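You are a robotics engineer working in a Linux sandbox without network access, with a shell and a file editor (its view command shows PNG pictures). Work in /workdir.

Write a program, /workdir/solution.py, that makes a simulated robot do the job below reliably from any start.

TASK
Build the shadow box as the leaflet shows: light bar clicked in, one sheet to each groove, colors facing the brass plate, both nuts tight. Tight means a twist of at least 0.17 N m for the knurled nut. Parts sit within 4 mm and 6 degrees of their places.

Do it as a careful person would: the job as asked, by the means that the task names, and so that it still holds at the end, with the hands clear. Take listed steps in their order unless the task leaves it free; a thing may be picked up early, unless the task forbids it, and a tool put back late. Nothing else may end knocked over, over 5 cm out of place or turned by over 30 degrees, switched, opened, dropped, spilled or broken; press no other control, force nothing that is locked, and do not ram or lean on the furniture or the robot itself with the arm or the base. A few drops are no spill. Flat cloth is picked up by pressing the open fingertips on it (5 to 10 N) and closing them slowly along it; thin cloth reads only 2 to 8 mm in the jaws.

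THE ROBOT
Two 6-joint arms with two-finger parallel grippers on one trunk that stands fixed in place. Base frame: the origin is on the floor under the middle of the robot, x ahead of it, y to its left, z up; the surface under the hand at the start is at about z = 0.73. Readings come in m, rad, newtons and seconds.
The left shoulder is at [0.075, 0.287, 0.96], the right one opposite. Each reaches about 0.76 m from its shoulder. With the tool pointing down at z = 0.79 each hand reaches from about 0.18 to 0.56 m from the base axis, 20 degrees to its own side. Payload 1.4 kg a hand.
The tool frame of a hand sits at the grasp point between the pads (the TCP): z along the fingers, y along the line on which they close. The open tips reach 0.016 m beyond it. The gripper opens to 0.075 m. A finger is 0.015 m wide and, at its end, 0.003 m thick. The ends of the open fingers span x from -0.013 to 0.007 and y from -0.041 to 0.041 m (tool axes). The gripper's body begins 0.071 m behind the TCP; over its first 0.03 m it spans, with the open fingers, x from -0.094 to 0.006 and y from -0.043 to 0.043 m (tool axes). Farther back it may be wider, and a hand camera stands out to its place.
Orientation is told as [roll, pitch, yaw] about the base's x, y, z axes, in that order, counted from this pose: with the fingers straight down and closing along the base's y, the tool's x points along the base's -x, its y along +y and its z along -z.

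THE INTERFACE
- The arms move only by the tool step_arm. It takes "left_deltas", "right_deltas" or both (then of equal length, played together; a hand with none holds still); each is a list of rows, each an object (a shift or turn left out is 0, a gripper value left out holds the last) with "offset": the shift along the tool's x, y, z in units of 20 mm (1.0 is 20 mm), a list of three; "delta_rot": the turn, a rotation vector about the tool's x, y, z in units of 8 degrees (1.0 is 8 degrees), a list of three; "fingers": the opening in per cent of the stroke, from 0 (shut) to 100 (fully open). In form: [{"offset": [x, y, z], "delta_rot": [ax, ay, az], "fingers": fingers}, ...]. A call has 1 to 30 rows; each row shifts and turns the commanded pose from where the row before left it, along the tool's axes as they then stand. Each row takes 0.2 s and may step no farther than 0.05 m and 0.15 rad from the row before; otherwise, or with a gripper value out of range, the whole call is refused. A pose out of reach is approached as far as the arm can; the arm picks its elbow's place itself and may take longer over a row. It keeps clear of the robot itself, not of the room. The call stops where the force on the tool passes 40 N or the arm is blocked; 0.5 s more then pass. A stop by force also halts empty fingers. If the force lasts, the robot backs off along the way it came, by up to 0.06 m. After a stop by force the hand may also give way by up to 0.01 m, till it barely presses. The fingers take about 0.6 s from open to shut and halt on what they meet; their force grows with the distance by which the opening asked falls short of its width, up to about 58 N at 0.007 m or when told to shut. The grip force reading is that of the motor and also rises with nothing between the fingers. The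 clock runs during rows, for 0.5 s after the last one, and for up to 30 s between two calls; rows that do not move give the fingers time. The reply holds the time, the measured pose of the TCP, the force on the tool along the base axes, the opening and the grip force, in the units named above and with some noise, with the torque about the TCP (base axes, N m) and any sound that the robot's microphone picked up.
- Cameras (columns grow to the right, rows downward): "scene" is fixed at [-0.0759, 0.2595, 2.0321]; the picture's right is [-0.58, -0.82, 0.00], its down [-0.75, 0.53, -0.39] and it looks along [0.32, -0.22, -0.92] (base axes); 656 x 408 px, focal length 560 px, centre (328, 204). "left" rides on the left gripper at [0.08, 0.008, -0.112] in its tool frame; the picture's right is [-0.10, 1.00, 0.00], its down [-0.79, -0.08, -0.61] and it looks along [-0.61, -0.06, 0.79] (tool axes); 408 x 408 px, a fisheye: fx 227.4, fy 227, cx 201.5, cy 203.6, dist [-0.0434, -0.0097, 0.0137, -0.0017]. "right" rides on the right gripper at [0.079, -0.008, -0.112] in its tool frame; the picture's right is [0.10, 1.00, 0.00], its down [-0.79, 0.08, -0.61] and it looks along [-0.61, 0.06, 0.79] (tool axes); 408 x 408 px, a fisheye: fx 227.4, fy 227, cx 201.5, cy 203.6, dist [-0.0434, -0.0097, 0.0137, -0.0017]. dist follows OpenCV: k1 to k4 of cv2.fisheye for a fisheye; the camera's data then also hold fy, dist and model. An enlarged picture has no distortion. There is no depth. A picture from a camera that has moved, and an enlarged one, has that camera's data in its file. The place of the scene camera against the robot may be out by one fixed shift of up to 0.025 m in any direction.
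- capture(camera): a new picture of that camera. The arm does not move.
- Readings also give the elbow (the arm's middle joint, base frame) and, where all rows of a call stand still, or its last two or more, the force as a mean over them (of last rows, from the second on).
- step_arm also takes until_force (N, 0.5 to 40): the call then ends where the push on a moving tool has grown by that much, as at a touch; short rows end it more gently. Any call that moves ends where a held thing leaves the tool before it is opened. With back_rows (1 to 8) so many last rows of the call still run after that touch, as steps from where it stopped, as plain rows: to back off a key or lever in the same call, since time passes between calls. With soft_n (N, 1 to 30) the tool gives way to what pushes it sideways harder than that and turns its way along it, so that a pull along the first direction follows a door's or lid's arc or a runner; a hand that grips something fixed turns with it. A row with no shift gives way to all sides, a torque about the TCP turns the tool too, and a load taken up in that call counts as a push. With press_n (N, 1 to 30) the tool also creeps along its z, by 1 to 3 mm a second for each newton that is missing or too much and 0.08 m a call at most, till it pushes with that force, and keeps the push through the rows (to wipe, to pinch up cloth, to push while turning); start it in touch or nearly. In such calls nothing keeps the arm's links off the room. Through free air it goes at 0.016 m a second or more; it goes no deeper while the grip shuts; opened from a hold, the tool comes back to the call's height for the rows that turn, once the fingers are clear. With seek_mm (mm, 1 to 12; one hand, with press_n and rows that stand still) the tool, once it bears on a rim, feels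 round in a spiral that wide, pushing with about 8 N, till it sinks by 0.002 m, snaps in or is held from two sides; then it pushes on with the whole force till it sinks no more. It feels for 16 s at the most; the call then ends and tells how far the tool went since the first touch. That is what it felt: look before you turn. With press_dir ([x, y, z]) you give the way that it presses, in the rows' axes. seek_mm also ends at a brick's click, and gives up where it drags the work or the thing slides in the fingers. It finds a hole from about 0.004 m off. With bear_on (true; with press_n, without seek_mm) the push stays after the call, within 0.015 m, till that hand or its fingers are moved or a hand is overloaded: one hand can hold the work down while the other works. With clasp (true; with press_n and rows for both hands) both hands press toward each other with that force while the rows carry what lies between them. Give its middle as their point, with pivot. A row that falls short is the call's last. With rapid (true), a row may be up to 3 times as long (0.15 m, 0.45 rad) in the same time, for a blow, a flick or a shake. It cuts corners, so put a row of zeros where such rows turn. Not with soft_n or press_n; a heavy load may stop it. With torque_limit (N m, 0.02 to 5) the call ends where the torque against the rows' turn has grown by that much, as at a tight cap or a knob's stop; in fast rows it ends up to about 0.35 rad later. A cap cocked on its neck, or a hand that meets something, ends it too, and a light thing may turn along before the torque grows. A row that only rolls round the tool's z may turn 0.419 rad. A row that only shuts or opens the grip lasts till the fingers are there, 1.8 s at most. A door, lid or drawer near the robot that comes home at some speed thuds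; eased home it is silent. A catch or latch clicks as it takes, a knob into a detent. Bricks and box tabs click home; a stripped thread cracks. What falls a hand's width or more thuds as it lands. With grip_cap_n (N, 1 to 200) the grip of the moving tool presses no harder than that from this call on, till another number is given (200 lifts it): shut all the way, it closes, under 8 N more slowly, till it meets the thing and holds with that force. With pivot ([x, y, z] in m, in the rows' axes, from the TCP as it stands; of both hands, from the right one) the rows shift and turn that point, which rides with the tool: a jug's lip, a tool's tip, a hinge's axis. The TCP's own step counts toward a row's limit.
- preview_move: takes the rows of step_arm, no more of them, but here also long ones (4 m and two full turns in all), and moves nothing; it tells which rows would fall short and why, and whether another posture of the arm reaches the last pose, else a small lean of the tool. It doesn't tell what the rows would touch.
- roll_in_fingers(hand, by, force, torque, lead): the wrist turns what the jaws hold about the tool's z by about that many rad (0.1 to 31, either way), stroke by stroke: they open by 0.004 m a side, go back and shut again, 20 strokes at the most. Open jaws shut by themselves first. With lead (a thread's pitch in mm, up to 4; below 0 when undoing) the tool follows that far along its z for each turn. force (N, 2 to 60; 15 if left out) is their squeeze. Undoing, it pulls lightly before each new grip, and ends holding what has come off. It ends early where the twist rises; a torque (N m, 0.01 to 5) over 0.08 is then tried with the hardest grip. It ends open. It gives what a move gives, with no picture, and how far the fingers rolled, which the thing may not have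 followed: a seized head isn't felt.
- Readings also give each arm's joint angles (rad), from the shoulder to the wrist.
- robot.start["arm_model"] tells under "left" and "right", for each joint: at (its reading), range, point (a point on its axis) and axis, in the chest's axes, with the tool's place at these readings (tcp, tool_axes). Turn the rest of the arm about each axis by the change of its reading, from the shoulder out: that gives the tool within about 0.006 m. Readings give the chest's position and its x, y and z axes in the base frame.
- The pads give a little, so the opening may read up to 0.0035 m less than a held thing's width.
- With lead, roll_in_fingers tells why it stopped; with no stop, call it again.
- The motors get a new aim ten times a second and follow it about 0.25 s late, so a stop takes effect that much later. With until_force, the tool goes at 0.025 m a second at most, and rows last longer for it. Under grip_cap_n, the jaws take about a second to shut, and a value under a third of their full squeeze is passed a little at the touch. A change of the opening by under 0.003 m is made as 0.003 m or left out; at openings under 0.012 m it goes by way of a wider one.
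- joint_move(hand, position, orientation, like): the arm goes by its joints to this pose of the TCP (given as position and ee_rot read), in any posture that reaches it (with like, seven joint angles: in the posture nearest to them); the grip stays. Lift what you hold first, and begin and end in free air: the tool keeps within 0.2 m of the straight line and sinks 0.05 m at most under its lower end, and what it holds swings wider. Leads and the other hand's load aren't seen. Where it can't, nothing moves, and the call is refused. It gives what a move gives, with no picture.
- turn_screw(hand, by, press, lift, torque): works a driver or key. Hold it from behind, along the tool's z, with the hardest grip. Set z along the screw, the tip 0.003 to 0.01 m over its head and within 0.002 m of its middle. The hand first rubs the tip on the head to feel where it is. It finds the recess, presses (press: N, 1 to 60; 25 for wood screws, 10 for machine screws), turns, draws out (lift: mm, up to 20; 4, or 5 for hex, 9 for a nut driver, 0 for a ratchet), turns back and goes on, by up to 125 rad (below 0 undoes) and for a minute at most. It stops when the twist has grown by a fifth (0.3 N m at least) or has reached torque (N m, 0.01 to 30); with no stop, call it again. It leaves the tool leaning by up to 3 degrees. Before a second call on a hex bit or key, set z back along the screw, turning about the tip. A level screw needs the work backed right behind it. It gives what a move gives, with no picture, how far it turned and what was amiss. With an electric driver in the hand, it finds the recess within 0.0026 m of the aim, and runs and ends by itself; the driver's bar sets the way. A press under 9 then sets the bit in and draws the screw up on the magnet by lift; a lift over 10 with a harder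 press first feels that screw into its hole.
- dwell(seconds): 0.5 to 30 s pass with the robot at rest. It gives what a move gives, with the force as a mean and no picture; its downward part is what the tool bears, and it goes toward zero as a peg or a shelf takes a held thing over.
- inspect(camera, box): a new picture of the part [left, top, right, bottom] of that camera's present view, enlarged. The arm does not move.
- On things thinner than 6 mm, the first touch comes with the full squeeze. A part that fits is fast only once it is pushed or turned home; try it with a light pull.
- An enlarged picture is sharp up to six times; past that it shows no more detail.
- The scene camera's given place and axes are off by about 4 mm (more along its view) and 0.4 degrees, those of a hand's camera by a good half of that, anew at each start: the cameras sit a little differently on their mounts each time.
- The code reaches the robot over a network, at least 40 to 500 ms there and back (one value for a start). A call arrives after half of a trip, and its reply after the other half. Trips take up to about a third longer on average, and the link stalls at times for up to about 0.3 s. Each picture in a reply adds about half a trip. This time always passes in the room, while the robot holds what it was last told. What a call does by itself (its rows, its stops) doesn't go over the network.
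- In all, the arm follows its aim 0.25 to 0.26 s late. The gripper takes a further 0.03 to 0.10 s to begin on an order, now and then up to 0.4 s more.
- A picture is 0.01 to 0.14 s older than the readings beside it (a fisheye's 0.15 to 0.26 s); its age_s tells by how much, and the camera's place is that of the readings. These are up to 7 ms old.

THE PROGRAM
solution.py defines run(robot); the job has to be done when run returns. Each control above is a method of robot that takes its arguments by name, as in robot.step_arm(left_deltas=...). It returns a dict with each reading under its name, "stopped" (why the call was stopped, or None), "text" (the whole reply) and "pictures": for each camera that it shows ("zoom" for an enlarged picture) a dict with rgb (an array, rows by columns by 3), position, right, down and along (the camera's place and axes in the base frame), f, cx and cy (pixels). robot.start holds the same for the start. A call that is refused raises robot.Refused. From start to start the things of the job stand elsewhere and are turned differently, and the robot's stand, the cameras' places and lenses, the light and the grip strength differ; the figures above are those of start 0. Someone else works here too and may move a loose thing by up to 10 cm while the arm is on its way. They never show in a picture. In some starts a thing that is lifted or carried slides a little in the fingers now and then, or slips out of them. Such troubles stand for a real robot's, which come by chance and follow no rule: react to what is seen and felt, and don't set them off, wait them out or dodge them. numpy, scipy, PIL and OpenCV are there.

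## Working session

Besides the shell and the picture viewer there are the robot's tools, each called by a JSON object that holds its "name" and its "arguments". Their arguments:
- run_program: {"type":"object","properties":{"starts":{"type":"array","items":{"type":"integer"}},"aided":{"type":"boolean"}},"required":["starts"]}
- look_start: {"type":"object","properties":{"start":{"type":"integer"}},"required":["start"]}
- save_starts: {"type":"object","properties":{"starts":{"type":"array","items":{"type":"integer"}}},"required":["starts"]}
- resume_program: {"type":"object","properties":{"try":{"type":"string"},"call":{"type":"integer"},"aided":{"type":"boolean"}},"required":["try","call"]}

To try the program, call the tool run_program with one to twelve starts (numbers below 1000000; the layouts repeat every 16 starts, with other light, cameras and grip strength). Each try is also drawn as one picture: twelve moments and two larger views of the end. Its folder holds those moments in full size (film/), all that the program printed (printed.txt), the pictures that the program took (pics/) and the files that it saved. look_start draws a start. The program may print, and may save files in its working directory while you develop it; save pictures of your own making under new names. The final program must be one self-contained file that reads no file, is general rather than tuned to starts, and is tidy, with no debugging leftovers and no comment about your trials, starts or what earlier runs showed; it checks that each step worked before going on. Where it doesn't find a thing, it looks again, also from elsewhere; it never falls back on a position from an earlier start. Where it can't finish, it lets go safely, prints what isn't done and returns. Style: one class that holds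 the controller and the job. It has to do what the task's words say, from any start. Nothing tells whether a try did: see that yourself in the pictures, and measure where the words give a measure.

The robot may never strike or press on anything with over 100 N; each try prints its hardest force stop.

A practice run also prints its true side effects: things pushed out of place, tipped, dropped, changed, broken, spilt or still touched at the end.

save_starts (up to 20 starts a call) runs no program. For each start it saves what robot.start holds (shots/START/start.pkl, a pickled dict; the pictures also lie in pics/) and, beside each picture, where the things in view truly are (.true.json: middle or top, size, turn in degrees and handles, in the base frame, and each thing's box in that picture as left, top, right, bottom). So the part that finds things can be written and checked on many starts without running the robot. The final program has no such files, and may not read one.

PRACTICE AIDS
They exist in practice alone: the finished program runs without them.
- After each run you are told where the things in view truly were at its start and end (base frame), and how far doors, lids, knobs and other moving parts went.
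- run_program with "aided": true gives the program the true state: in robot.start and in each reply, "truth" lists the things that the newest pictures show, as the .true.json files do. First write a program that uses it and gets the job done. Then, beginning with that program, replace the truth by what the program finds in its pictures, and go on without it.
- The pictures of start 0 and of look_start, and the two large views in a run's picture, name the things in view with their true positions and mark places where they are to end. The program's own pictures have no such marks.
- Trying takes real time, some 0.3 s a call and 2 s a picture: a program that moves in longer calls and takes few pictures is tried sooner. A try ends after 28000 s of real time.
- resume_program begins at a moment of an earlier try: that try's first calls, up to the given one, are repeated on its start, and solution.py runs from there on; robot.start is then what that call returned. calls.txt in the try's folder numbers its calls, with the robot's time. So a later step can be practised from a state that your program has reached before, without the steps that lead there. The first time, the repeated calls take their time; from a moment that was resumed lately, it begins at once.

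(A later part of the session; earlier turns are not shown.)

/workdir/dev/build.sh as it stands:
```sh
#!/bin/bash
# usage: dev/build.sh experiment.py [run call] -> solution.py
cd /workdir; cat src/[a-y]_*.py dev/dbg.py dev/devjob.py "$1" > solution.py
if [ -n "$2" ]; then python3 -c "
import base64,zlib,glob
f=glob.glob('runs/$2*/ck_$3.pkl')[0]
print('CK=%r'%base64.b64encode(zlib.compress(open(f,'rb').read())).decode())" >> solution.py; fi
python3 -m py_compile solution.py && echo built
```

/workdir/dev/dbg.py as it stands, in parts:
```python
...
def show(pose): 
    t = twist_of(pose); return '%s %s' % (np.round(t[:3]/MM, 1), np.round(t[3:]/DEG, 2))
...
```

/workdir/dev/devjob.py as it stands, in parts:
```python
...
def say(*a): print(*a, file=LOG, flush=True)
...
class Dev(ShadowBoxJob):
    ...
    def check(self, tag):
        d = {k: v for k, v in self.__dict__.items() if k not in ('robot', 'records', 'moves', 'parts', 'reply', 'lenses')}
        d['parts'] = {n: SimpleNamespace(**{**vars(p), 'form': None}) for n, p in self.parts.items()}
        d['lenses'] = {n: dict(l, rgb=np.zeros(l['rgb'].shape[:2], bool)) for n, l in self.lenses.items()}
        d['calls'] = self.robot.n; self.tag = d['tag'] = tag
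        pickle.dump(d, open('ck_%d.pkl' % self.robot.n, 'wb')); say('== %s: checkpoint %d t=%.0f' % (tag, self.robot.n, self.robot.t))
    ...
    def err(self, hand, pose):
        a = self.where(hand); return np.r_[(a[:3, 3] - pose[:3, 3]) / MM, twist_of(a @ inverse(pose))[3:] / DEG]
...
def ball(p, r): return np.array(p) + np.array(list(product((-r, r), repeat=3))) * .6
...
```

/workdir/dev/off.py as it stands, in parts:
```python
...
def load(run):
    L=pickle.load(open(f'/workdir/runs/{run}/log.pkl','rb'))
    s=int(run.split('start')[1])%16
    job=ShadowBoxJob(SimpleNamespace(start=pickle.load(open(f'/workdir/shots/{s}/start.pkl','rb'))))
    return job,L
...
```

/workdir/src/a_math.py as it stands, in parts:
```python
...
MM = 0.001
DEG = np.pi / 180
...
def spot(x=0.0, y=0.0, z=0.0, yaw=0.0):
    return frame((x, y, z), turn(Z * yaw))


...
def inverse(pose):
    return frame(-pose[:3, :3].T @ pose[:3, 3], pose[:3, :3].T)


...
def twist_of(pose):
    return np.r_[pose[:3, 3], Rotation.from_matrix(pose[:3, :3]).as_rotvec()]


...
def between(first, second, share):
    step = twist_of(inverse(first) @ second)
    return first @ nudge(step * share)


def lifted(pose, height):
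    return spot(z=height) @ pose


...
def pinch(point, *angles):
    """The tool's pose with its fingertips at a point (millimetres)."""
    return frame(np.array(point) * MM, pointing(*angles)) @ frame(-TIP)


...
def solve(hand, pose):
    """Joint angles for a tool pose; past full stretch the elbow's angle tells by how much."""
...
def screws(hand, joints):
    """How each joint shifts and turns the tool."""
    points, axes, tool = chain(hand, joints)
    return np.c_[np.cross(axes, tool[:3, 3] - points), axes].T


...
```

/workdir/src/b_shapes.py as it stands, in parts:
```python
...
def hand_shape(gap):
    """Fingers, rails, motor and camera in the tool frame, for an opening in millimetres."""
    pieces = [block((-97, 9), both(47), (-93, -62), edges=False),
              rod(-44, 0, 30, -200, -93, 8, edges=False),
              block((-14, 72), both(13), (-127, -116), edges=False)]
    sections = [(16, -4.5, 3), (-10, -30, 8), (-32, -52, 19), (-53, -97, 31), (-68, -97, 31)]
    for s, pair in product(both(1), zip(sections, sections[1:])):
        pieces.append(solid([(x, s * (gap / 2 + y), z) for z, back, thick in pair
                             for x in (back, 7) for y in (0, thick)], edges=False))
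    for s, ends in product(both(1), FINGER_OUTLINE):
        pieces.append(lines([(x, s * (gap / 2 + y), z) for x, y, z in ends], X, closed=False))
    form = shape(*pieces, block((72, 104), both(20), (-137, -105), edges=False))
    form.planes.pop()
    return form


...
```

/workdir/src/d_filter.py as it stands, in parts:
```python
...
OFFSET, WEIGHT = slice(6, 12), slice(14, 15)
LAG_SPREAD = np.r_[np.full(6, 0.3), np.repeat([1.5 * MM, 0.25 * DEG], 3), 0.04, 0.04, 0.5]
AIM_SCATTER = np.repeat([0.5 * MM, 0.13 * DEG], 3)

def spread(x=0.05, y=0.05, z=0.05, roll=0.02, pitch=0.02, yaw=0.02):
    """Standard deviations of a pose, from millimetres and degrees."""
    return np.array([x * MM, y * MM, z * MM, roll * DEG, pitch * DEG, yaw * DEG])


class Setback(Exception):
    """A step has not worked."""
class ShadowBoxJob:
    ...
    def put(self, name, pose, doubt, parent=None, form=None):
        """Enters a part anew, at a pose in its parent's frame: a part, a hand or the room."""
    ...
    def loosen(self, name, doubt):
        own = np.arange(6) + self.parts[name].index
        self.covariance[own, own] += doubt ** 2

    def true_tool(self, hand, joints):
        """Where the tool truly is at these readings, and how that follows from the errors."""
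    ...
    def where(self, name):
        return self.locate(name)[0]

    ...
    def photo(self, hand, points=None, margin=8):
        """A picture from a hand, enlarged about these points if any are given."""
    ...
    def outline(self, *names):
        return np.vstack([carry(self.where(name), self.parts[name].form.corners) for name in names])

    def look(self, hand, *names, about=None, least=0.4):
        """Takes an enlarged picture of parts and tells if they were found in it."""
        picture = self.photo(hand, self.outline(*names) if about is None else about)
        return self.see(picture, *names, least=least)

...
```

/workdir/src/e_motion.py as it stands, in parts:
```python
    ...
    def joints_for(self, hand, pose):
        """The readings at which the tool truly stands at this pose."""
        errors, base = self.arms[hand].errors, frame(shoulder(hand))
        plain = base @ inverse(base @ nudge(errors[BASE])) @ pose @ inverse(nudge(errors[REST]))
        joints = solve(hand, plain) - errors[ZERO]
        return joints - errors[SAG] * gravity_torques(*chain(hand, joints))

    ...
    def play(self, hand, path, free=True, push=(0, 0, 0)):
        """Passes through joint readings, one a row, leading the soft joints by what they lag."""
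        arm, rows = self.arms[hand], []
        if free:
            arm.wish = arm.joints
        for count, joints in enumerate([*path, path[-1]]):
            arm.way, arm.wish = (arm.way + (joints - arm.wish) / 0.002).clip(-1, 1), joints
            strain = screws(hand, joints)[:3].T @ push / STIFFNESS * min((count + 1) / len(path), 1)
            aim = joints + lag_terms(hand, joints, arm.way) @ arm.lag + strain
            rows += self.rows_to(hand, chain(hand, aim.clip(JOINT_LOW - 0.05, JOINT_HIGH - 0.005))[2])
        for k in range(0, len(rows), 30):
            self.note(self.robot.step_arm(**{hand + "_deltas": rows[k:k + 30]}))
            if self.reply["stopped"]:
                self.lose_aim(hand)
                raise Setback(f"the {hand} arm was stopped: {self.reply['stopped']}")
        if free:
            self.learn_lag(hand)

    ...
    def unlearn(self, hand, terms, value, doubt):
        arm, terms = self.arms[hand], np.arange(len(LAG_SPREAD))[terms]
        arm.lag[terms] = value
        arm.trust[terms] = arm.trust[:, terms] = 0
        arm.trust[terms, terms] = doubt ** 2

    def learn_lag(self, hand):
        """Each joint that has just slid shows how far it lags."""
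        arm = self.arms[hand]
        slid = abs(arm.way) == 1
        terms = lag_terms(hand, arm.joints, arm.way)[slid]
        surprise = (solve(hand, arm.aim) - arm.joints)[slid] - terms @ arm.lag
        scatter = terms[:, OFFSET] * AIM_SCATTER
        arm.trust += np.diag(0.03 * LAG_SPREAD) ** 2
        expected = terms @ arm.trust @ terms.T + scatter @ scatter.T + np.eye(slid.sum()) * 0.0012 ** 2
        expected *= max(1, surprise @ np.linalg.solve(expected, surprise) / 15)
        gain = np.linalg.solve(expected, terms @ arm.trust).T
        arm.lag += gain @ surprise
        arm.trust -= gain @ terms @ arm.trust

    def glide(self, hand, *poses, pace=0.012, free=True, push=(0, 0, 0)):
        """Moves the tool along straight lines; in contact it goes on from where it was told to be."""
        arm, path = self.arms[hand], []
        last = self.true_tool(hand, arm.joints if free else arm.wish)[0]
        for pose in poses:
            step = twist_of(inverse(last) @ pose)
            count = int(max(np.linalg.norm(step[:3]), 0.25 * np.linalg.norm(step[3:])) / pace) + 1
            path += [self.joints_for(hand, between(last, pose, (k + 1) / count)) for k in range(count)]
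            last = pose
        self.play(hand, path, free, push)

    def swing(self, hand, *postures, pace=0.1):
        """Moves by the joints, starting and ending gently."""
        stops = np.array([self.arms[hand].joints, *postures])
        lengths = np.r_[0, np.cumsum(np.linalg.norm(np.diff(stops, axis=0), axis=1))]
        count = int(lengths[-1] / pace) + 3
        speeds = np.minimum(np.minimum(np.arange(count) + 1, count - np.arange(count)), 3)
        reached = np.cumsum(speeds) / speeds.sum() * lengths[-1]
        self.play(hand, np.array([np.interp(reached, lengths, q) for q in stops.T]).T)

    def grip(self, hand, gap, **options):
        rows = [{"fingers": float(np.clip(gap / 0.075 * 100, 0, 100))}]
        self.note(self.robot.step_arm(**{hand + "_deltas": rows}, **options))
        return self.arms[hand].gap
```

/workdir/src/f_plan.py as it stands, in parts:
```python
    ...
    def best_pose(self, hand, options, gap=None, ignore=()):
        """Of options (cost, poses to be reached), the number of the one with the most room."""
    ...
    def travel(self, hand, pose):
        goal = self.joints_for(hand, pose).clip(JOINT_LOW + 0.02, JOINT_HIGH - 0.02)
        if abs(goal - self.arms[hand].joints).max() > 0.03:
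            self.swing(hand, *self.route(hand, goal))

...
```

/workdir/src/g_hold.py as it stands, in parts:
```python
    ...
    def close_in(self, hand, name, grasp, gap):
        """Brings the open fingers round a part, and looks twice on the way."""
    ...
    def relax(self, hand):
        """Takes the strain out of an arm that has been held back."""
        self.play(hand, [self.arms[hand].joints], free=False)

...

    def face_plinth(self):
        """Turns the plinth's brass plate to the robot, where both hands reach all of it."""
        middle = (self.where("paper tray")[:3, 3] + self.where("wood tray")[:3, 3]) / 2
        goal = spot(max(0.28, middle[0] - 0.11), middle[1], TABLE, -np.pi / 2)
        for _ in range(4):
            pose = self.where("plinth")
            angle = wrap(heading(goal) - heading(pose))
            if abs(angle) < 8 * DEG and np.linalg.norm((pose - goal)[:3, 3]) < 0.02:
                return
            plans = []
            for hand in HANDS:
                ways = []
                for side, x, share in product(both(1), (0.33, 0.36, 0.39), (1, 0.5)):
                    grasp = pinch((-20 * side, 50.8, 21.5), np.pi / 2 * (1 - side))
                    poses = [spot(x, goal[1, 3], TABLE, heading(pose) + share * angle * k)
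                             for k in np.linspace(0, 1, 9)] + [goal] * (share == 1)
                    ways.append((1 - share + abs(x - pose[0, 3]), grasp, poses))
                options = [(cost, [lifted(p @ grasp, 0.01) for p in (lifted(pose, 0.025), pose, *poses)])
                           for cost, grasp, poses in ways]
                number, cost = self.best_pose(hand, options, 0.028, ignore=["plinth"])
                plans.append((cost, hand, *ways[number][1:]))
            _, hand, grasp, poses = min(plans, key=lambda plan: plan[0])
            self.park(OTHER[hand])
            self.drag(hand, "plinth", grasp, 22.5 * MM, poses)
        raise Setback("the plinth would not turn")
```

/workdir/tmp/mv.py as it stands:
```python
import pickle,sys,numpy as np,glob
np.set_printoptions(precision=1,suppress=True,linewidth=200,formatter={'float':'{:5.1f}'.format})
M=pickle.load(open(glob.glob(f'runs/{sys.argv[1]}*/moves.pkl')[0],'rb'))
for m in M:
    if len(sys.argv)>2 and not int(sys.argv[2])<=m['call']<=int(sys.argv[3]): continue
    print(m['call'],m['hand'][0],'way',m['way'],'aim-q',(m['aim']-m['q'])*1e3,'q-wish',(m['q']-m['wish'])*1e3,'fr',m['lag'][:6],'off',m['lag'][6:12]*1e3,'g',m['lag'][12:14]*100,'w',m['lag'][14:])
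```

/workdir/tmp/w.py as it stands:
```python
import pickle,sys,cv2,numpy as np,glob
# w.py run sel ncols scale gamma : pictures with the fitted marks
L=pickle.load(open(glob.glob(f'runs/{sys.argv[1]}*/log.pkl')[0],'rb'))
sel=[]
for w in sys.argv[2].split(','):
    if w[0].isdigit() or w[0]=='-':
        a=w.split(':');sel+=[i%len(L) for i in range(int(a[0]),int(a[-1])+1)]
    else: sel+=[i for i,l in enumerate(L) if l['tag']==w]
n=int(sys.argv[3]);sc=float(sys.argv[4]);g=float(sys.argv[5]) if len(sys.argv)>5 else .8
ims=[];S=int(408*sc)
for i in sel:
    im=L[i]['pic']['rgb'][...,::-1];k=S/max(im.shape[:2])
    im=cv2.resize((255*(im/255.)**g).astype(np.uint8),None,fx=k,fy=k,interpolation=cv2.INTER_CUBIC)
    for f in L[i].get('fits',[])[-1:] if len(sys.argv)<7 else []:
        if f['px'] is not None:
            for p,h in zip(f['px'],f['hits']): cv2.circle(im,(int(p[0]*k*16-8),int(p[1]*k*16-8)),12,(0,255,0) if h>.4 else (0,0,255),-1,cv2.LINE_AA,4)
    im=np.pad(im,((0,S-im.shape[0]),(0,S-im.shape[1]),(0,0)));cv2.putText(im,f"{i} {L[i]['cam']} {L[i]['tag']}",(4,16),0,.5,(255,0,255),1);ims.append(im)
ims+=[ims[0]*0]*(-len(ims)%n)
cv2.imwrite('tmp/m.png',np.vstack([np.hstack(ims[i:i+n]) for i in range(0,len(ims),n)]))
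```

```bash
cd /workdir; grep -v '^ grip' runs/014_start14/log.txt | cut -c1-160; python3 tmp/mv.py 014 20 99
```

```text
 move#4 left rows 14 at [0.21 0.44 1.02] lag [-1.5  0.4 -0.3 -0.2  0.4  0. ] F [1.1 0.5 0.9]
 see[0] left q0.95 n91 s2.5 left [0. 0. 0.] [ 0.  0. -0.]
 move#7 right rows 11 at [ 0.21 -0.44  1.02] lag [-0.7  0.2 -1.4  0.4  0.3  0.1] F [ 0.6 -0.4  0.9]
 see[1] right q0.96 n89 s1.5 right [0. 0. 0.] [-0. -0. -0.]
 move#15 left rows 15 at [0.33 0.29 1.  ] lag [-0.9  2.1 -1.5  0.5  0.2  0.2] F [-1.3  0.6 -1.9]
 see[7] left q0.65 n637 s1.9 paper tray [20.5 -0.4 -3.8] [ 0.25 -3.22 -0.61]; plinth [ 2.  21.2 12.7] [ 3.18  0.59 -0.88]; side0 [19.5 -1.   1.2] [ 0.22 -3.39 -
 see[8] left q0.75 n628 s2.2 paper tray [-0.   0.2  0.1] [0.22 0.03 0.02]
 move#18 right rows 15 at [ 0.32 -0.29  1.  ] lag [-0.4  0.6  0.2 -0.2  0.1  0.1] F [-2.1  0.4 -1.7]
 see[9] right q0.81 n449 s1.4 wood tray [-9.4  3.1 -1.5] [0.56 1.22 1.86]; plinth [  6.  -10.1   4.8] [-1.27  0.44  1.58]; lid [-6.9  3.2 -2.3] [0.56 1.22 1.88]
 see[10] right q0.91 n318 s1.2 wood tray [-0.2 -0.1  0.2] [ 0.05 -0.02  0.03]
== plinth: checkpoint 20 t=23
 move#21 left rows 15 at [0.21 0.44 1.02] lag [-0.2 -1.3  0.2 -0.2 -0.1  0.2] F [2.  0.7 0.2]
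 move#23 right rows 21 at [ 0.35 -0.05  0.8 ] lag [-0.8  1.2  0.6  0.1 -0.1 -0.2] F [ 1.1 -0.4 -0.2]
 see[11] right q0.86 n242 s1.3 plinth [ 0.6 -5.5  2. ] [-0.41 -0.03  0.09]
 move#25 right rows 2 at [ 0.36 -0.05  0.79] lag [ 2.7  1.4  0.3  0.2 -0.7 -0.3] F [0.4 0.1 1.2]
 see[12] right q0.86 n375 s0.7 plinth [ 0.3  0.1 -0.4] [-0.05 -0.02  0.03]
 move#27 right rows 3 at [ 0.35 -0.05  0.77] lag [-1.  -0.7  0.3 -0.2  0.2 -0.1] F [-0.1 -0.4  3.1]
 move#30 right rows 49 at [ 0.35 -0.02  0.77] lag [16.1  4.3  2.4  1.1 -3.7 -0.4] F [ 3.7  0.8 -2.6]
 move#31 right rows 1 at [ 0.35 -0.02  0.77] lag [ 2.6 -0.7  0.4  0.  -0.5 -0.1] F [-0.5  0.2 -3.7]
 move#33 right rows 3 at [ 0.35 -0.02  0.8 ] lag [-0.  -0.7  1.7  0.2 -0.3 -0.1] F [ 0.3  0.4 -1. ]
 see[13] right q0.89 n236 s2.0 plinth [-0.  -1.6  0.4] [-0.13  0.65 -0.16]
 move#36 right rows 4 at [ 0.35 -0.02  0.8 ] lag [-2.1 -1.1 -2.6 -0.2 -0.   0. ] F [-1.2 -2.2  0.8]
 see[14] right q0.88 n249 s0.8 plinth [ 1.3  0.1 -0.2] [-0.02  0.09 -0.13]
 move#38 right rows 2 at [ 0.35 -0.02  0.79] lag [-1.1 -0.2 -1.2 -0.1  0.1  0. ] F [-0.3  0.6  0.5]
 see[15] right q0.91 n364 s0.7 plinth [-0.4  0.2 -0.3] [0.   0.03 0.06]
 move#40 right rows 3 at [ 0.35 -0.02  0.77] lag [-0.7 -0.9  0.6 -0.3  0.2 -0. ] F [-1.   0.5  3.8]
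 move#42 right rows 16 at [ 0.34 -0.02  0.77] lag [14.6  2.5  2.5  0.9 -2.6 -0.1] F [ 3.4  1.6 -2.1]
 move#43 right rows 1 at [ 0.35 -0.02  0.77] lag [ 2.5 -1.6  0.2 -0.  -0.4 -0.1] F [-2.6 -1.5 -3.4]
 move#45 right rows 3 at [ 0.35 -0.02  0.8 ] lag [ 0.8 -2.2 -0.5  0.  -0.2  0.1] F [ 0.   0.8 -1.3]
 see[16] right q0.91 n247 s0.4 plinth [ 0.5 -1.   0.3] [-0.01  0.01 -0.38]
== bar: checkpoint 46 t=72
end t=72
21 l way [ -1.0  -1.0   1.0  -1.0  -1.0   1.0] aim-q [  0.5  -5.0   8.5  -8.3  -3.0   5.7] q-wish [  0.4  -1.9   0.7   3.2  -2.7   5.3] fr [  1.2   0.9   1.0   0.9   0.6   0.8] off [  0.9  -0.8  -0.2   0.1  -0.2  -2.6] g [ -1.8  -4.7] w [ -0.0]
23 r way [  1.0   1.0  -1.0  -1.0  -1.0   1.0] aim-q [  0.9  18.5 -12.6  -4.2  -3.8   1.9] q-wish [  2.8  -3.4   3.1  -2.3  -1.0   6.2] fr [  0.8   1.2   0.9   0.9   0.8   0.7] off [  0.6  -0.3   0.1  -1.4  -2.3  -0.5] g [ -2.5  -1.6] w [  0.1]
25 r way [  1.0   1.0  -1.0  -1.0  -1.0   1.0] aim-q [  2.6  19.0 -10.1   4.4  -7.2  -0.4] q-wish [  0.1  -1.9  -0.2 -10.4   3.9   4.8] fr [  0.8   1.3   0.9   0.6   0.9   0.7] off [  0.3  -0.3   0.5  -1.3  -0.8  -0.4] g [ -2.0  -0.1] w [  0.1]
27 r way [  1.0   1.0   1.0  -1.0  -1.0  -1.0] aim-q [  2.9  17.8   7.6  -8.1  -5.3  -5.5] q-wish [ -0.0  -0.1  -0.4   5.9   0.4   1.2] fr [  0.8   1.2   0.8   0.7   0.9   0.8] off [  0.3  -0.2   0.3  -1.0  -1.0  -0.2] g [ -2.0  -0.9] w [  0.0]
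30 r way [  1.0  -1.0   1.0  -1.0  -0.4   1.0] aim-q [ 11.4 -19.2  10.7  43.0 -38.1   6.8] q-wish [ -8.6  -4.6  -4.6 -46.7  36.9  -2.4] fr [  0.8   1.2   0.8   0.7   0.9   0.8] off [  0.3  -0.2   0.3  -1.0  -1.0  -0.2] g [ -2.0  -0.9] w [  0.0]
31 r way [ -1.0  -1.0  -1.0  -1.0   1.0  -0.2] aim-q [ -0.4 -22.7 -10.0   2.1   1.0   0.0] q-wish [ -3.2  -1.3   1.1  -5.8   6.7  -1.3] fr [  0.8   1.2   0.8   0.7   0.9   0.8] off [  0.3  -0.2   0.3  -1.0  -1.0  -0.2] g [ -2.0  -0.9] w [  0.0]
33 r way [ -1.0  -1.0  -1.0   1.0   1.0  -0.5] aim-q [ -3.0 -13.4 -19.7  12.2   6.5  -2.9] q-wish [ -0.6 -10.2  10.3  -6.4   1.1   0.5] fr [  0.7   1.1   0.8   0.7   0.9   0.8] off [  0.3  -0.0   0.2  -1.4  -0.7  -0.2] g [ -0.0  -1.8] w [  0.1]
36 r way [ -1.0   1.0  -1.0   1.0  -1.0  -1.0] aim-q [ -6.2  20.6 -25.1  16.8  -7.8  -7.3] q-wish [  3.2  -0.7  13.5 -10.0   3.3   3.0] fr [  0.8   1.0   0.9   0.7   0.9   0.8] off [  0.4  -0.0   0.2  -1.7   0.4  -0.3] g [ -1.0  -1.9] w [  0.0]
38 r way [ -1.0   1.0   1.0  -1.0  -1.0  -1.0] aim-q [ -5.4  17.6   0.1   0.7  -5.3  -6.0] q-wish [  1.7   1.6   2.8  -1.4  -0.1   1.0] fr [  0.9   1.0   0.8   0.7   0.9   0.8] off [  0.6  -0.0   0.1  -1.6   0.5  -0.4] g [ -1.4  -1.7] w [  0.1]
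40 r way [ -1.0   1.0   1.0  -1.0  -1.0  -1.0] aim-q [ -3.9  18.5   4.2  -8.8  -5.1  -5.2] q-wish [ -0.3   0.2  -2.4   8.4  -0.1   0.0] fr [  0.8   1.0   0.8   0.7   0.9   0.8] off [  0.6   0.0  -0.0  -1.3   0.3  -0.4] g [ -1.4  -2.3] w [  0.1]
42 r way [  1.0  -1.0   1.0  -1.0  -1.0   1.0] aim-q [ 16.1 -16.2  13.0  26.9 -29.3  16.4] q-wish [-13.4  -1.4 -11.1 -28.8  24.0 -11.8] fr [  0.8   1.0   0.8   0.7   0.9   0.8] off [  0.6   0.0  -0.0  -1.3   0.3  -0.4] g [ -1.4  -2.3] w [  0.1]
43 r way [ -1.0  -1.0  -1.0  -1.0   1.0  -1.0] aim-q [  0.7 -16.1 -15.3   3.0   1.1  -1.5] q-wish [ -4.9  -1.7   2.7  -4.9   5.6  -3.9] fr [  0.8   1.0   0.8   0.7   0.9   0.8] off [  0.6   0.0  -0.0  -1.3   0.3  -0.4] g [ -1.4  -2.3] w [  0.1]
45 r way [ -1.0  -1.0  -1.0   1.0   1.0  -1.0] aim-q [ -0.2 -12.7 -24.1  16.1   4.8  -0.4] q-wish [ -3.9  -4.7  11.0  -8.3   1.8  -4.9] fr [  0.8   1.0   0.8   0.8   0.8   0.8] off [  0.5   0.1   0.0  -1.7   0.4  -0.6] g [ -1.4  -2.7] w [  0.1]
```

```bash
cd /workdir; cat > dev/e11.py <<'E'
def body(j):
    h='right'; R=[]; rng=np.random.default_rng(0)
    base=lifted(j.where(h),.06); j.glide(h,base)
    prof={'a':[1/3,2/3,1],'b':[.2,.5,.72,.87,.95,.99,1],'c':list(np.linspace(0,1,11)[1:]),'d':[1/3,2/3,1,1,1,1]}
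    for k in range(10):
        for m,sh in prof.items():
            for dz in(.022,0):
                a=j.where(h);b=spot(*rng.normal(size=2)*.002,dz)@base
                j.play(h,[j.joints_for(h,between(a,b,s)) for s in sh]);arm=j.arms[h]
                R.append((m,dz,j.err(h,b),solve(h,arm.aim)-arm.joints,arm.way))
    pickle.dump(R,open('servo.pkl','wb'))
E
dev/build.sh dev/e11.py 014 46
```

```text
built
```

{"name": "resume_program", "arguments": {"try": "014_start14", "call": 46, "aided": true}}

```text
start 14: the program ran to its end; ended at 254 s after 81 calls; force stops 0; side effects: none; picture: runs/015_start14/film.png
truly, at the start (base frame, m): shadow box plinth middle [0.379, -0.006, 0.813], turned 175.0 degrees; grooved side middle [0.284, 0.189, 0.801], turned -89.0 degrees; grooved side middle [0.434, 0.192, 0.801], turned -89.0 degrees; rabbit paper-cut middle [0.359, 0.323, 0.791], turned -89.0 degrees; cat paper-cut middle [0.483, 0.326, 0.791], turned -89.0 degrees; squirrel paper-cut middle [0.235, 0.32, 0.791], turned -89.0 degrees; fir paper-cut middle [0.421, 0.324, 0.791], turned -89.0 degrees; moon paper-cut middle [0.296, 0.322, 0.791], turned -89.0 degrees; front pane middle [0.433, -0.289, 0.791], turned -90.0 degrees; back board middle [0.483, -0.289, 0.791], turned -90.0 degrees; shadow box lid middle [0.271, -0.289, 0.753], turned -90.0 degrees; light bar middle [0.378, -0.289, 0.744], turned -90.0 degrees; knurled nut middle [0.43, -0.178, 0.742], turned 145.0 degrees; knurled nut middle [0.378, -0.39, 0.742], turned 90.0 degrees; woodwork tray middle [0.354, -0.289, 0.742], turned -90.0 degrees; paper-cut tray middle [0.357, 0.285, 0.742], turned -89.0 degrees
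truly, at the end (base frame, m): shadow box plinth middle [0.295, -0.001, 0.813], turned -90.0 degrees; grooved side middle [0.284, 0.189, 0.801], turned -89.0 degrees; grooved side middle [0.434, 0.192, 0.801], turned -89.0 degrees; rabbit paper-cut middle [0.359, 0.323, 0.791], turned -89.0 degrees; cat paper-cut middle [0.483, 0.326, 0.791], turned -89.0 degrees; squirrel paper-cut middle [0.235, 0.32, 0.791], turned -89.0 degrees; fir paper-cut middle [0.421, 0.324, 0.791], turned -89.0 degrees; moon paper-cut middle [0.296, 0.322, 0.791], turned -89.0 degrees; front pane middle [0.433, -0.289, 0.791], turned -90.0 degrees; back board middle [0.483, -0.289, 0.791], turned -90.0 degrees; shadow box lid middle [0.271, -0.289, 0.753], turned -90.0 degrees; light bar middle [0.378, -0.289, 0.744], turned -90.0 degrees; knurled nut middle [0.43, -0.178, 0.742], turned 145.0 degrees; knurled nut middle [0.378, -0.39, 0.742], turned 90.0 degrees; woodwork tray middle [0.354, -0.289, 0.742], turned -90.0 degrees; shadow box leaflet middle [0.662, -0.029, 0.863], turned -86.0 degrees
```

```bash
cd /workdir; ls runs | tail -2; python3 - <<'E'
import pickle,glob,numpy as np
np.set_printoptions(precision=2,suppress=True,linewidth=200)
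R=pickle.load(open(glob.glob('runs/015*/servo.pkl')[0],'rb'))
for m in 'abcd':
    for dz in(.022,0):
        E=np.array([r[2] for r in R if r[0]==m and r[1]==dz]);L=np.array([r[3]*r[4] for r in R if r[0]==m and r[1]==dz])*1e3
        print(m,dz,'mean',E.mean(0),'sd',E.std(0),'lag',L.mean(0).round(1),L.std(0).round(1))
print(R[0][4],R[1][4])
E
```

```text
014_start14
015_start14
a 0.022 mean [ 0.33 -0.09  0.34  0.02 -0.07  0.03] sd [0.25 0.67 0.84 0.12 0.14 0.11] lag [ 0.9 19.5  8.1  4.4  2.4  1.3] [0.8 2.7 4.7 4.8 2.4 3.4]
a 0 mean [-0.12  0.2  -0.26 -0.03  0.06 -0.01] sd [0.46 0.61 0.81 0.13 0.15 0.1 ] lag [2.  9.8 8.8 8.1 1.8 5.5] [1.8 3.2 3.4 2.9 1.8 4.5]
b 0.022 mean [ 0.35 -0.29 -0.24 -0.07  0.06  0.04] sd [0.47 0.29 0.57 0.08 0.04 0.14] lag [ 1.8 20.8  6.5  2.8  2.5  4.7] [2.1 3.5 3.3 3.1 2.8 5.8]
b 0 mean [ 0.22  0.09 -0.15 -0.07  0.06  0.01] sd [0.12 0.38 0.48 0.11 0.14 0.11] lag [ 3.   8.7 10.8  9.7  2.6  5.3] [1.8 2.8 3.6 3.8 2.4 4.3]
c 0.022 mean [ 0.47 -0.14 -0.55 -0.07  0.    0.01] sd [0.46 0.73 0.84 0.19 0.13 0.14] lag [ 2.6 22.8  6.7  4.1  2.6  3.7] [2.  4.  6.  4.1 2.1 5.5]
c 0 mean [ 0.14  0.05 -0.11 -0.09  0.05  0.17] sd [0.3  0.4  0.62 0.13 0.1  0.14] lag [ 3.3  8.9 10.3  9.7  2.2  4.2] [2.3 2.9 3.6 3.6 2.2 6.9]
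d 0.022 mean [ 0.15 -0.04  0.77  0.04 -0.01 -0.01] sd [0.66 0.46 0.85 0.15 0.09 0.08] lag [ 3.6 19.9  5.9  1.9  1.   6.3] [2.1 2.9 4.8 4.3 1.4 4.9]
d 0 mean [-0.1  -0.26 -0.39 -0.09  0.11 -0.01] sd [0.57 0.78 0.64 0.11 0.13 0.13] lag [2.5 8.1 9.3 9.6 1.6 5.3] [2.2 3.1 3.5 1.9 2.4 4.6]
[-0.29 -1.   -1.    1.    1.    1.  ] [-0.68  1.    1.   -1.    0.17  0.61]
```

```bash
cd /workdir; python3 - <<'E'
p='/workdir/src/e_motion.py';s=open(p).read()
a=s.index('    def glide(');b=s.index('    def swing(')
s=s[:a]+'''    def glide(self, hand, *poses, pace=0.012, free=True, push=(0, 0, 0)):
        """Moves the tool along straight lines; in contact it goes on from where it was told to be."""
        arm, path = self.arms[hand], []
        last = self.true_tool(hand, arm.joints if free else arm.wish)[0]
        for pose in poses:
            step = twist_of(inverse(last) @ pose)
            length = max(np.linalg.norm(step[:3]), 0.25 * np.linalg.norm(step[3:]), 1e-6)
            shares = np.linspace(0, 1, int(length / pace) + 2)[1:]
            if free and pose is poses[-1]:
                easing = 1 - np.array([6, 3, 1.2, 0.3]) * MM / length
                shares = np.union1d(shares, easing[easing > 1 - shares[0]])
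            path += [self.joints_for(hand, between(last, pose, share)) for share in shares]
            last = pose
        self.play(hand, path, free, push)

'''+s[b:]
s=s.replace("        arm.trust += np.diag(0.03 * LAG_SPREAD) ** 2\n","        arm.trust += np.diag(LAG_DRIFT ** 2) * (0.2 + min(way_gone / 0.3, 2))\n")
s=s.replace("def learn_lag(self, hand):","def learn_lag(self, hand, way_gone):").replace("self.learn_lag(hand)","self.learn_lag(hand, np.linalg.norm(arm.joints - start))")
s=s.replace('''        arm, rows = self.arms[hand], []
        if free:
            arm.wish = arm.joints
''','''        arm, rows = self.arms[hand], []
        start = arm.joints
        if free:
            arm.wish = start
''')
open(p,'w').write(s)
p='/workdir/src/d_filter.py';s=open(p).read()
s=s.replace('''AIM_SCATTER =''','''LAG_DRIFT = np.r_[np.full(6, 0.02), np.repeat([0.5 * MM, 0.1 * DEG], 3), 0.005, 0.005, 0.02]
AIM_SCATTER =''')
open(p,'w').write(s)
p='/workdir/src/g_hold.py';s=open(p).read()
s=s.replace('''    def face_plinth(self):''','''    def choose_grasp(self, hand, name, grasps, gap, stations):
        """Of grasps (cost, pose on the part), the one that suits the part here and at its stations."""
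        here = self.where(name)
        options = [(cost, [pose @ grasp for pose in (here, lifted(here, 0.035), *stations)])
                   for cost, grasp in grasps]
        number, cost = self.best_pose(hand, options, gap, ignore=[name])
        return grasps[number][1], cost

    def pick_up(self, hand, name, grasp, width, gap, rise=0.03):
        self.close_in(hand, name, grasp, gap)
        if abs(self.grip(hand, 0) - width + MM) > 2.2 * MM:
            raise Setback(f"the fingers have missed the {name}")
        pose = inverse(self.where(hand)) @ self.where(name)
        self.put(name, pose, spread(1.5, 1.5, 1.5, 1.5, 1.5, 1.5), hand)
        self.unlearn(hand, WEIGHT, 0.0, 1.0)
        self.glide(hand, lifted(self.where(hand), rise), free=False)

    def hold_at(self, hand, name, pose):
        """The tool's pose that puts the part in it at this pose."""
        return pose @ inverse(self.parts[name].pose)

    def face_plinth(self):''')
open(p,'w').write(s)
E
cat > dev/e12.py <<'E'
def rel(j,name,goal): say('REL',name,show(inverse(j.where('plinth')@goal)@j.where(name)))
def body(j):
    h='right';G=spot(0,.035,.0215)
    grasps=[(abs(t)*.02+abs(x)*.002,pinch((x,0,7),y*DEG,t*DEG)) for x in(-20,0,20) for y in(0,180) for t in(0,10,20)]
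    g,c=j.choose_grasp(h,'bar',grasps,.016,[j.where('plinth')@G]);say(show(g),c)
    j.pick_up(h,'bar',g,.0086,.016);j.look(h,'bar');say(show(j.parts['bar'].pose))
    j.travel(h,j.hold_at(h,'bar',j.where('plinth')@lifted(G,.025)))
    for z in(.012,.008):
        j.loosen('plinth',spread(.5,.5,yaw=.2))
        j.look(h,'bar','plinth');rel(j,'bar',G)
        j.glide(h,j.hold_at(h,'bar',j.where('plinth')@lifted(G,z)))
    j.look(h,'bar','plinth',about=j.outline('bar'));rel(j,'bar',G)
    j.check('barin')
    T=j.hold_at(h,'bar',j.where('plinth')@lifted(G,-.002))
    j.glide(h,T,pace=.002,free=False);rel(j,'bar',G);j.loosen('bar',spread(.5,.2,.5,.3,.5,.2));j.look(h,'bar','plinth',about=j.outline('bar'));rel(j,'bar',G)
    for F in(5,10,15,20):
        j.play(h,[j.arms[h].wish],free=False,push=(0,0,-F));rel(j,'bar',G)
        say('lag',(solve(h,j.arms[h].aim)-j.arms[h].joints)*1e3,screws(h,j.arms[h].joints)[2])
    j.loosen('bar',spread(.5,.2,.5,.3,.5,.2));j.look(h,'bar','plinth',about=j.outline('bar'));rel(j,'bar',G)
    j.relax(h);j.grip(h,.014);j.glide(h,lifted(j.where(h),.04));j.photo(h,j.outline('plinth'))
E
dev/build.sh dev/e12.py 014 46
```

```text
built
```

{"name": "resume_program", "arguments": {"try": "014_start14", "call": 46, "aided": true}}

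```text
start 14: the program ran to its end; ended at 109 s after 26 calls; force stops 0; side effects: none; picture: runs/016_start14/film.png
truly, at the start (base frame, m): shadow box plinth middle [0.379, -0.006, 0.813], turned 175.0 degrees; grooved side middle [0.284, 0.189, 0.801], turned -89.0 degrees; grooved side middle [0.434, 0.192, 0.801], turned -89.0 degrees; rabbit paper-cut middle [0.359, 0.323, 0.791], turned -89.0 degrees; cat paper-cut middle [0.483, 0.326, 0.791], turned -89.0 degrees; squirrel paper-cut middle [0.235, 0.32, 0.791], turned -89.0 degrees; fir paper-cut middle [0.421, 0.324, 0.791], turned -89.0 degrees; moon paper-cut middle [0.296, 0.322, 0.791], turned -89.0 degrees; front pane middle [0.433, -0.289, 0.791], turned -90.0 degrees; back board middle [0.483, -0.289, 0.791], turned -90.0 degrees; shadow box lid middle [0.271, -0.289, 0.753], turned -90.0 degrees; light bar middle [0.378, -0.289, 0.744], turned -90.0 degrees; knurled nut middle [0.43, -0.178, 0.742], turned 145.0 degrees; knurled nut middle [0.378, -0.39, 0.742], turned 90.0 degrees; woodwork tray middle [0.354, -0.289, 0.742], turned -90.0 degrees; paper-cut tray middle [0.357, 0.285, 0.742], turned -89.0 degrees
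truly, at the end (base frame, m): shadow box plinth middle [0.295, -0.001, 0.813], turned -90.0 degrees; grooved side middle [0.284, 0.189, 0.801], turned -89.0 degrees; grooved side middle [0.434, 0.192, 0.801], turned -89.0 degrees; rabbit paper-cut middle [0.359, 0.323, 0.791], turned -89.0 degrees; cat paper-cut middle [0.483, 0.326, 0.791], turned -89.0 degrees; squirrel paper-cut middle [0.235, 0.32, 0.791], turned -89.0 degrees; fir paper-cut middle [0.421, 0.324, 0.791], turned -89.0 degrees; moon paper-cut middle [0.296, 0.322, 0.791], turned -89.0 degrees; front pane middle [0.433, -0.289, 0.791], turned -90.0 degrees; back board middle [0.483, -0.289, 0.791], turned -90.0 degrees; shadow box lid middle [0.271, -0.289, 0.753], turned -90.0 degrees; light bar middle [0.33, -0.001, 0.762], turned -90.0 degrees; woodwork tray middle [0.354, -0.289, 0.742], turned -90.0 degrees; paper-cut tray middle [0.357, 0.285, 0.742], turned -89.0 degrees; shadow box leaflet middle [0.662, -0.029, 0.863], turned -86.0 degrees
```

```bash
cd /workdir; cut -c1-190 runs/016*/log.txt; python3 tmp/w.py 016 0:8 3 1.4
```

```text
[20.  0. 23.] [180.  -0.   0.] 1.3381926999843323
 grip right 16.0 -> 15.7 (0 N)
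 move#48 right rows 15 at [ 0.38 -0.31  0.79] lag [ 0.7  0.5 -0.4 -0.4 -0.1 -0.1] F [-0.7  0.7  1.4]
 see[0] right q0.85 n340 s1.3 bar [ 1.4 -0.  -0.2] [ 0.31 -0.02  0.02]
 move#50 right rows 6 at [ 0.38 -0.31  0.78] lag [ 0.4 -0.   0.  -0.3  0.2 -0.1] F [1.1 0.6 0.4]
 see[1] right q0.78 n341 s0.6 bar [0.1 0.1 0. ] [ 0.1  -0.01 -0.01]
 move#52 right rows 7 at [ 0.38 -0.31  0.76] lag [ 1.1 -0.5  0.   0.1  0.1  0.2] F [-0.1  0.1  1.4]
 grip right 0.0 -> 7.7 (54 N)
 move#54 right rows 3 at [ 0.38 -0.31  0.79] lag [-1.6  0.2 -1.   0.2  0.1 -0.1] F [-0.8 -0.1 -2.1]
 see[2] right q0.90 n226 s0.4 bar [0.1 0.2 0.1] [0.56 0.01 0.24]
[-20.    0.   22.1] [-179.49    0.1     0.42]
 move#56 right rows 17 at [ 0.33 -0.02  0.8 ] lag [-1.7  0.3 -1.5  0.4  0.2  0.1] F [-1.8 -1.2  0. ]
 see[3] right q0.85 n269 s1.9 bar [ 0. -0.  0.] [-0.01 -0.    0.  ]; plinth [-1.5 -1.6  0.1] [-0.08  0.09  0.05]
REL bar [ 1.  -0.2 23.4] [0.01 0.32 0.07]
 move#58 right rows 5 at [ 0.33 -0.02  0.79] lag [-0.1 -0.2  0.3 -0.1  0.1  0.2] F [-1.7 -1.2  0. ]
 see[4] right q0.89 n399 s0.6 bar [-0. -0.  0.] [-0. -0.  0.]; plinth [ 0.1 -0.2 -0.1] [-0.04  0.03  0.07]
REL bar [ 0.1 -0.1 12.5] [-0.06 -0.12  0.12]
 move#60 right rows 4 at [ 0.33 -0.02  0.78] lag [-0.3 -0.4  0.1  0.  -0.1  0.2] F [-0.2 -0.4  0.3]
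 see[5] right q0.87 n304 s0.9 bar [ 0. -0.  0.] [ 0.01 -0.01  0.01]; plinth [ 0.  -0.1 -0.1] [ 0.01 -0.01  0.1 ]
REL bar [ 0.4 -0.2  8.3] [0.1  0.   0.14]
== barin: checkpoint 61 t=96
 move#62 right rows 6 at [ 0.33 -0.02  0.78] lag [ 0.   0.2  3.4 -0.1 -0.3  0.1] F [0.5 0.  3.6]
REL bar [-0.2  0.   1.3] [ 0.28 -0.11  0.14]
 see[6] right q0.87 n280 s2.2 bar [ 0.1 -0.   0.1] [ 0.   -0.04  0.02]; plinth [ 0.1 -0.4 -0.4] [-0.03  0.    0.02]
REL bar [-0.2  0.4  1.8] [ 0.31 -0.15  0.14]
 move#64 right rows 1 at [ 0.33 -0.02  0.77] lag [-0.4  0.6  2.6 -0.1 -0.2  0.1] F [-0.2 -2.   7. ]
REL bar [-0.6 -0.1  1. ] [ 0.26 -0.1   0.14]
lag [  0.49  43.35  14.12 -19.03  -5.74   5.68] [ 0.   -0.37 -0.19  0.03  0.02  0.  ]
   #65 step_arm: heard: snap
 move#65 right rows 1 at [ 0.33 -0.02  0.77] lag [-1.2  0.8  1.1 -0.1 -0.1  0.1] F [-1.3 -3.1 12. ]
REL bar [-0.8 -0.9 -0.5] [ 0.15 -0.16  0.14]
lag [ -0.94  63.11  25.41 -30.19 -15.52   3.98] [ 0.   -0.37 -0.19  0.03  0.02  0.  ]
 move#66 right rows 1 at [ 0.33 -0.02  0.77] lag [-1.1  0.3  0.4 -0.1  0.   0.1] F [-1.  -2.5 18.4]
REL bar [-0.3 -0.9 -1.2] [ 0.03 -0.16  0.14]
lag [  0.59  85.05  36.53 -42.73 -24.58   5.22] [ 0.   -0.37 -0.19  0.03  0.02  0.  ]
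 move#67 right rows 1 at [ 0.33 -0.02  0.77] lag [-1.7  1.  -0.3 -0.1  0.1  0.3] F [-1.6 -2.1 21.8]
REL bar [-1.  -1.6 -1.9] [-0.09 -0.16  0.26]
lag [ -1.29 105.74  49.97 -56.29 -33.67   5.05] [ 0.   -0.37 -0.19  0.03  0.02  0.  ]
 see[7] right q0.69 n279 s0.6 bar [ 0.1 -0.   0.2] [-0.01  0.05  0.03]; plinth [-0.1 -0.1  0. ] [ 0. -0.  0.]
REL bar [-0.8 -1.5 -1.7] [-0.1  -0.12  0.29]
 move#69 right rows 1 at [ 0.33 -0.02  0.78] lag [ 1.3 -0.5  3.  -0.2 -0.5 -0.1] F [-0.7 -1.2  3.4]
 grip right 14.0 -> 13.8 (0 N)
 move#71 right rows 8 at [ 0.33 -0.02  0.82] lag [ 1.4  0.6  1.4 -0.  -0.2 -0. ] F [ 0.2 -0.8 -0.9]
end t=109
```

View /workdir/tmp/m.png

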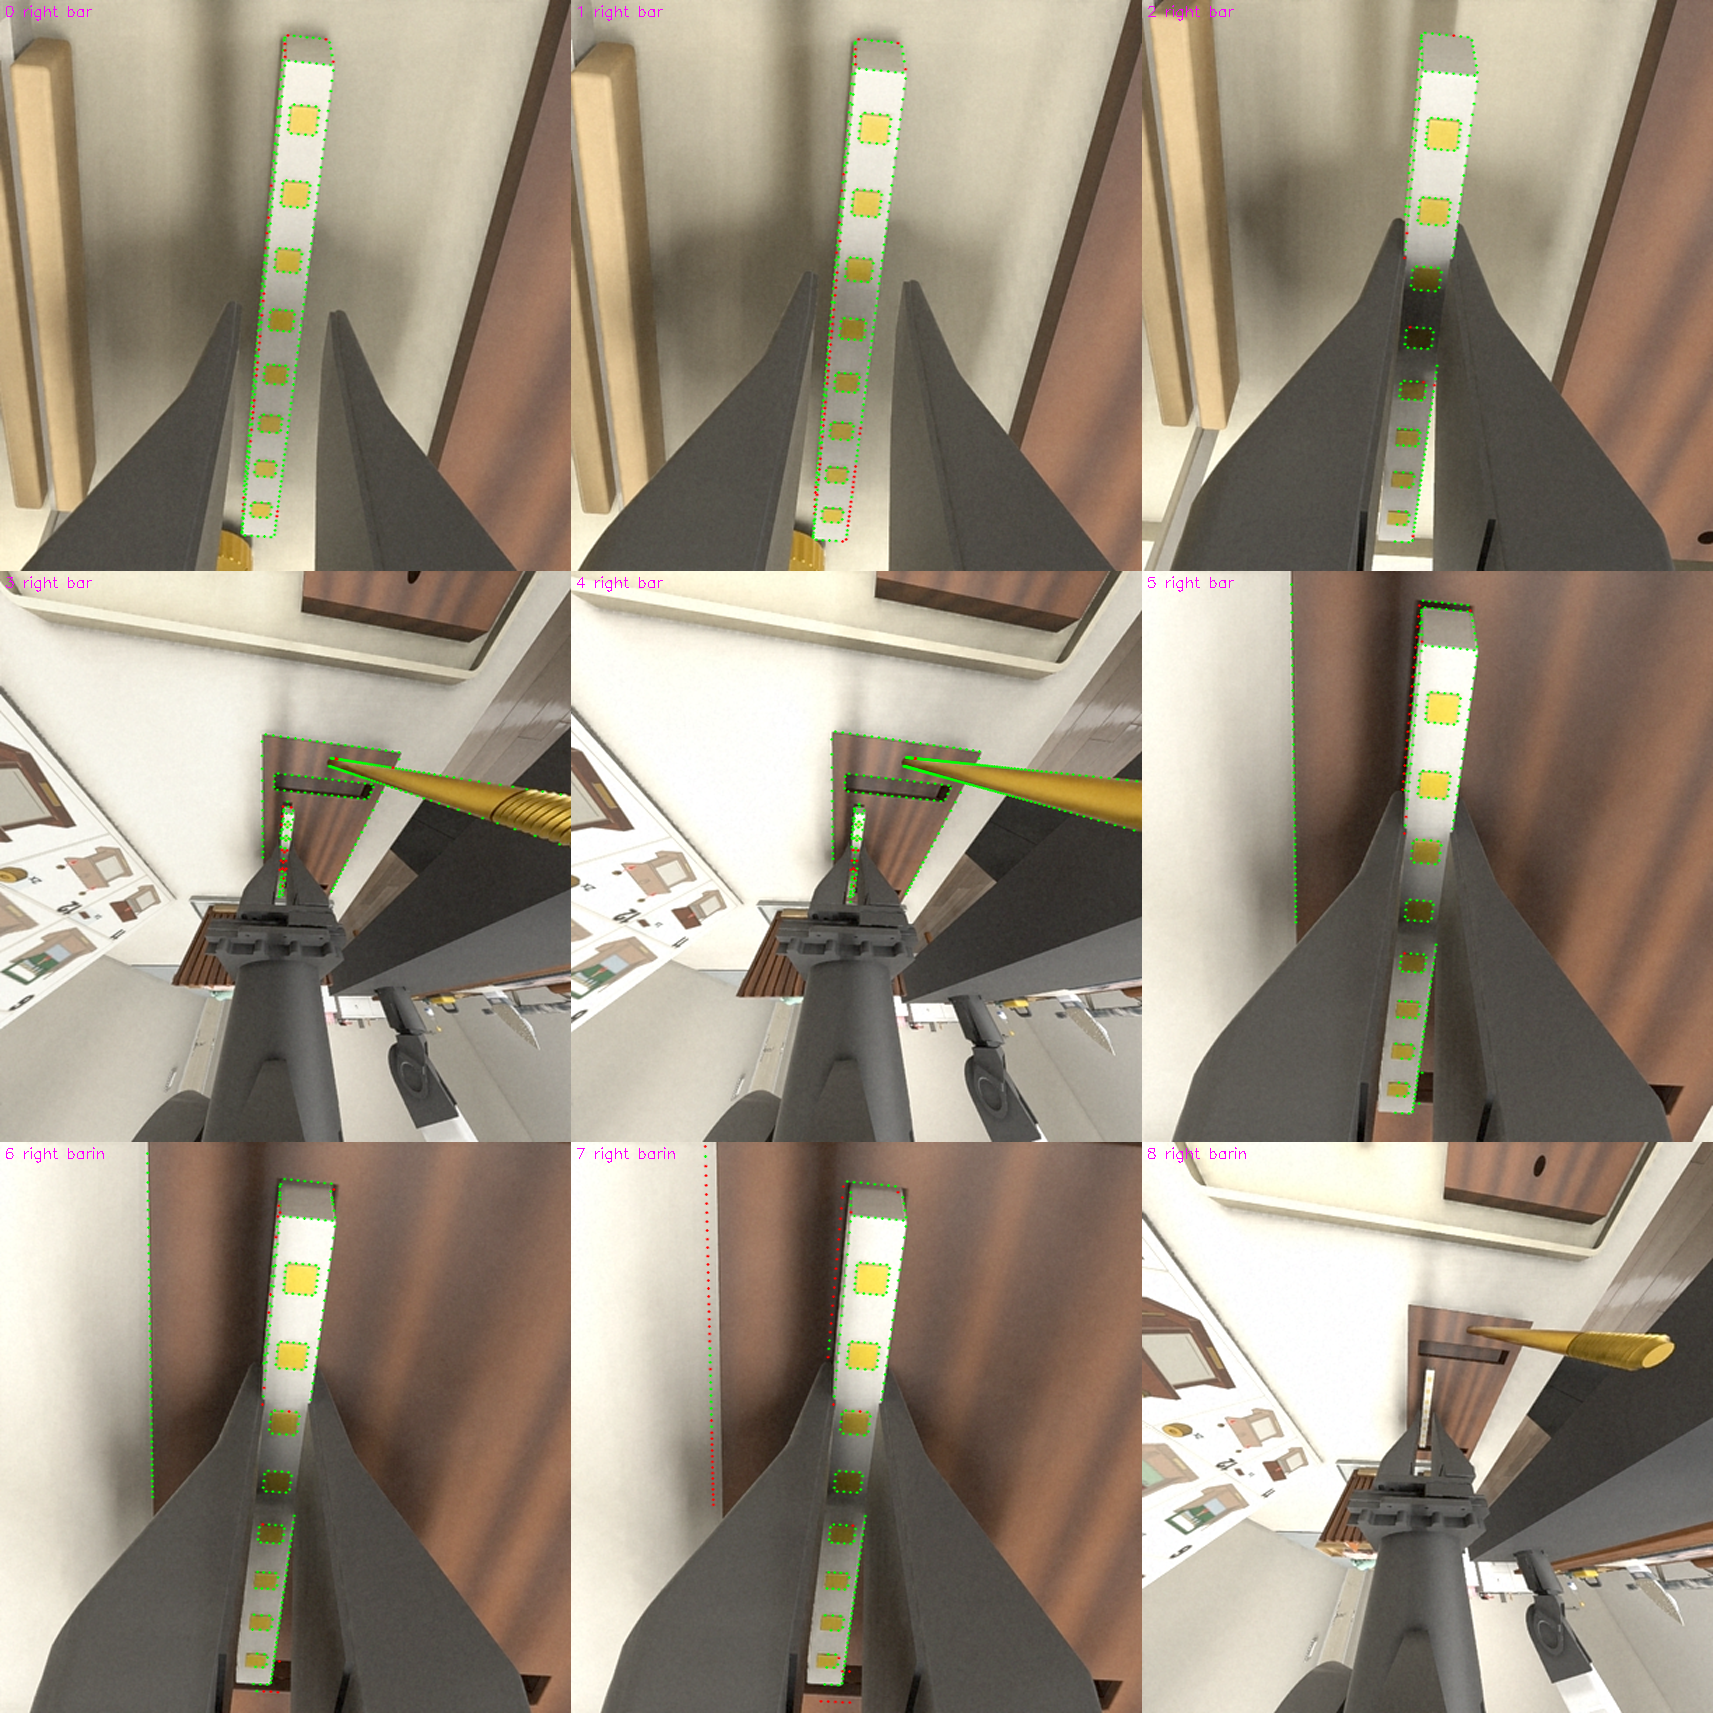

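```bash
cd /workdir; sed -i 's/block((-97, 9), both(47), (-93, -62), edges=False)/block((-95, 8), both(44), (-95, -62), edges=False)/' src/b_shapes.py; cat > dev/e13.py <<'E'
def rel(j,name,goal): return show(inverse(j.where('plinth')@goal)@j.where(name))
def body(j):
    h='right';G=spot(0,.035,.023)
    for dx,dy,dw in[(0,1,0),(0,-1,0),(1.5,0,0),(-1.5,0,0),(0,0,1),(0,0,-1),(0,2,0),(1,-1.5,.7),(-1.5,1,-.7),(2.5,0,0)]:
        O=spot(dx*MM,dy*MM,0,dw*DEG)
        T=lambda z,E=np.eye(4):j.hold_at(h,'bar',j.where('plinth')@G@O@E@spot(z=z))
        j.glide(h,T(.009));j.loosen('plinth',spread(.5,.5,yaw=.2));j.look(h,'bar','plinth',about=ball(j.where('bar')[:3,3],.11));j.glide(h,T(.006));a=rel(j,'bar',G)
        j.glide(h,T(-.002),pace=.002,free=False);b=rel(j,'bar',G)
        path=[]
        for k in range(1,25):
            r=3.5*MM*min(k/16,(24-k)/4,1);an=k*2*np.pi/6
            path.append(j.joints_for(h,T(-.002,spot(r*np.cos(an),r*np.sin(an),0,r/.003*DEG*np.sin(k*2*np.pi/9)))))
        j.play(h,path,free=False)
        say('TRY',(dx,dy,dw),'above',a,'down',b,'stir',rel(j,'bar',G))
        j.glide(h,lifted(j.where(h),.008),pace=.004,free=False)
E
dev/build.sh dev/e13.py 016 61
```

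```text
built
```

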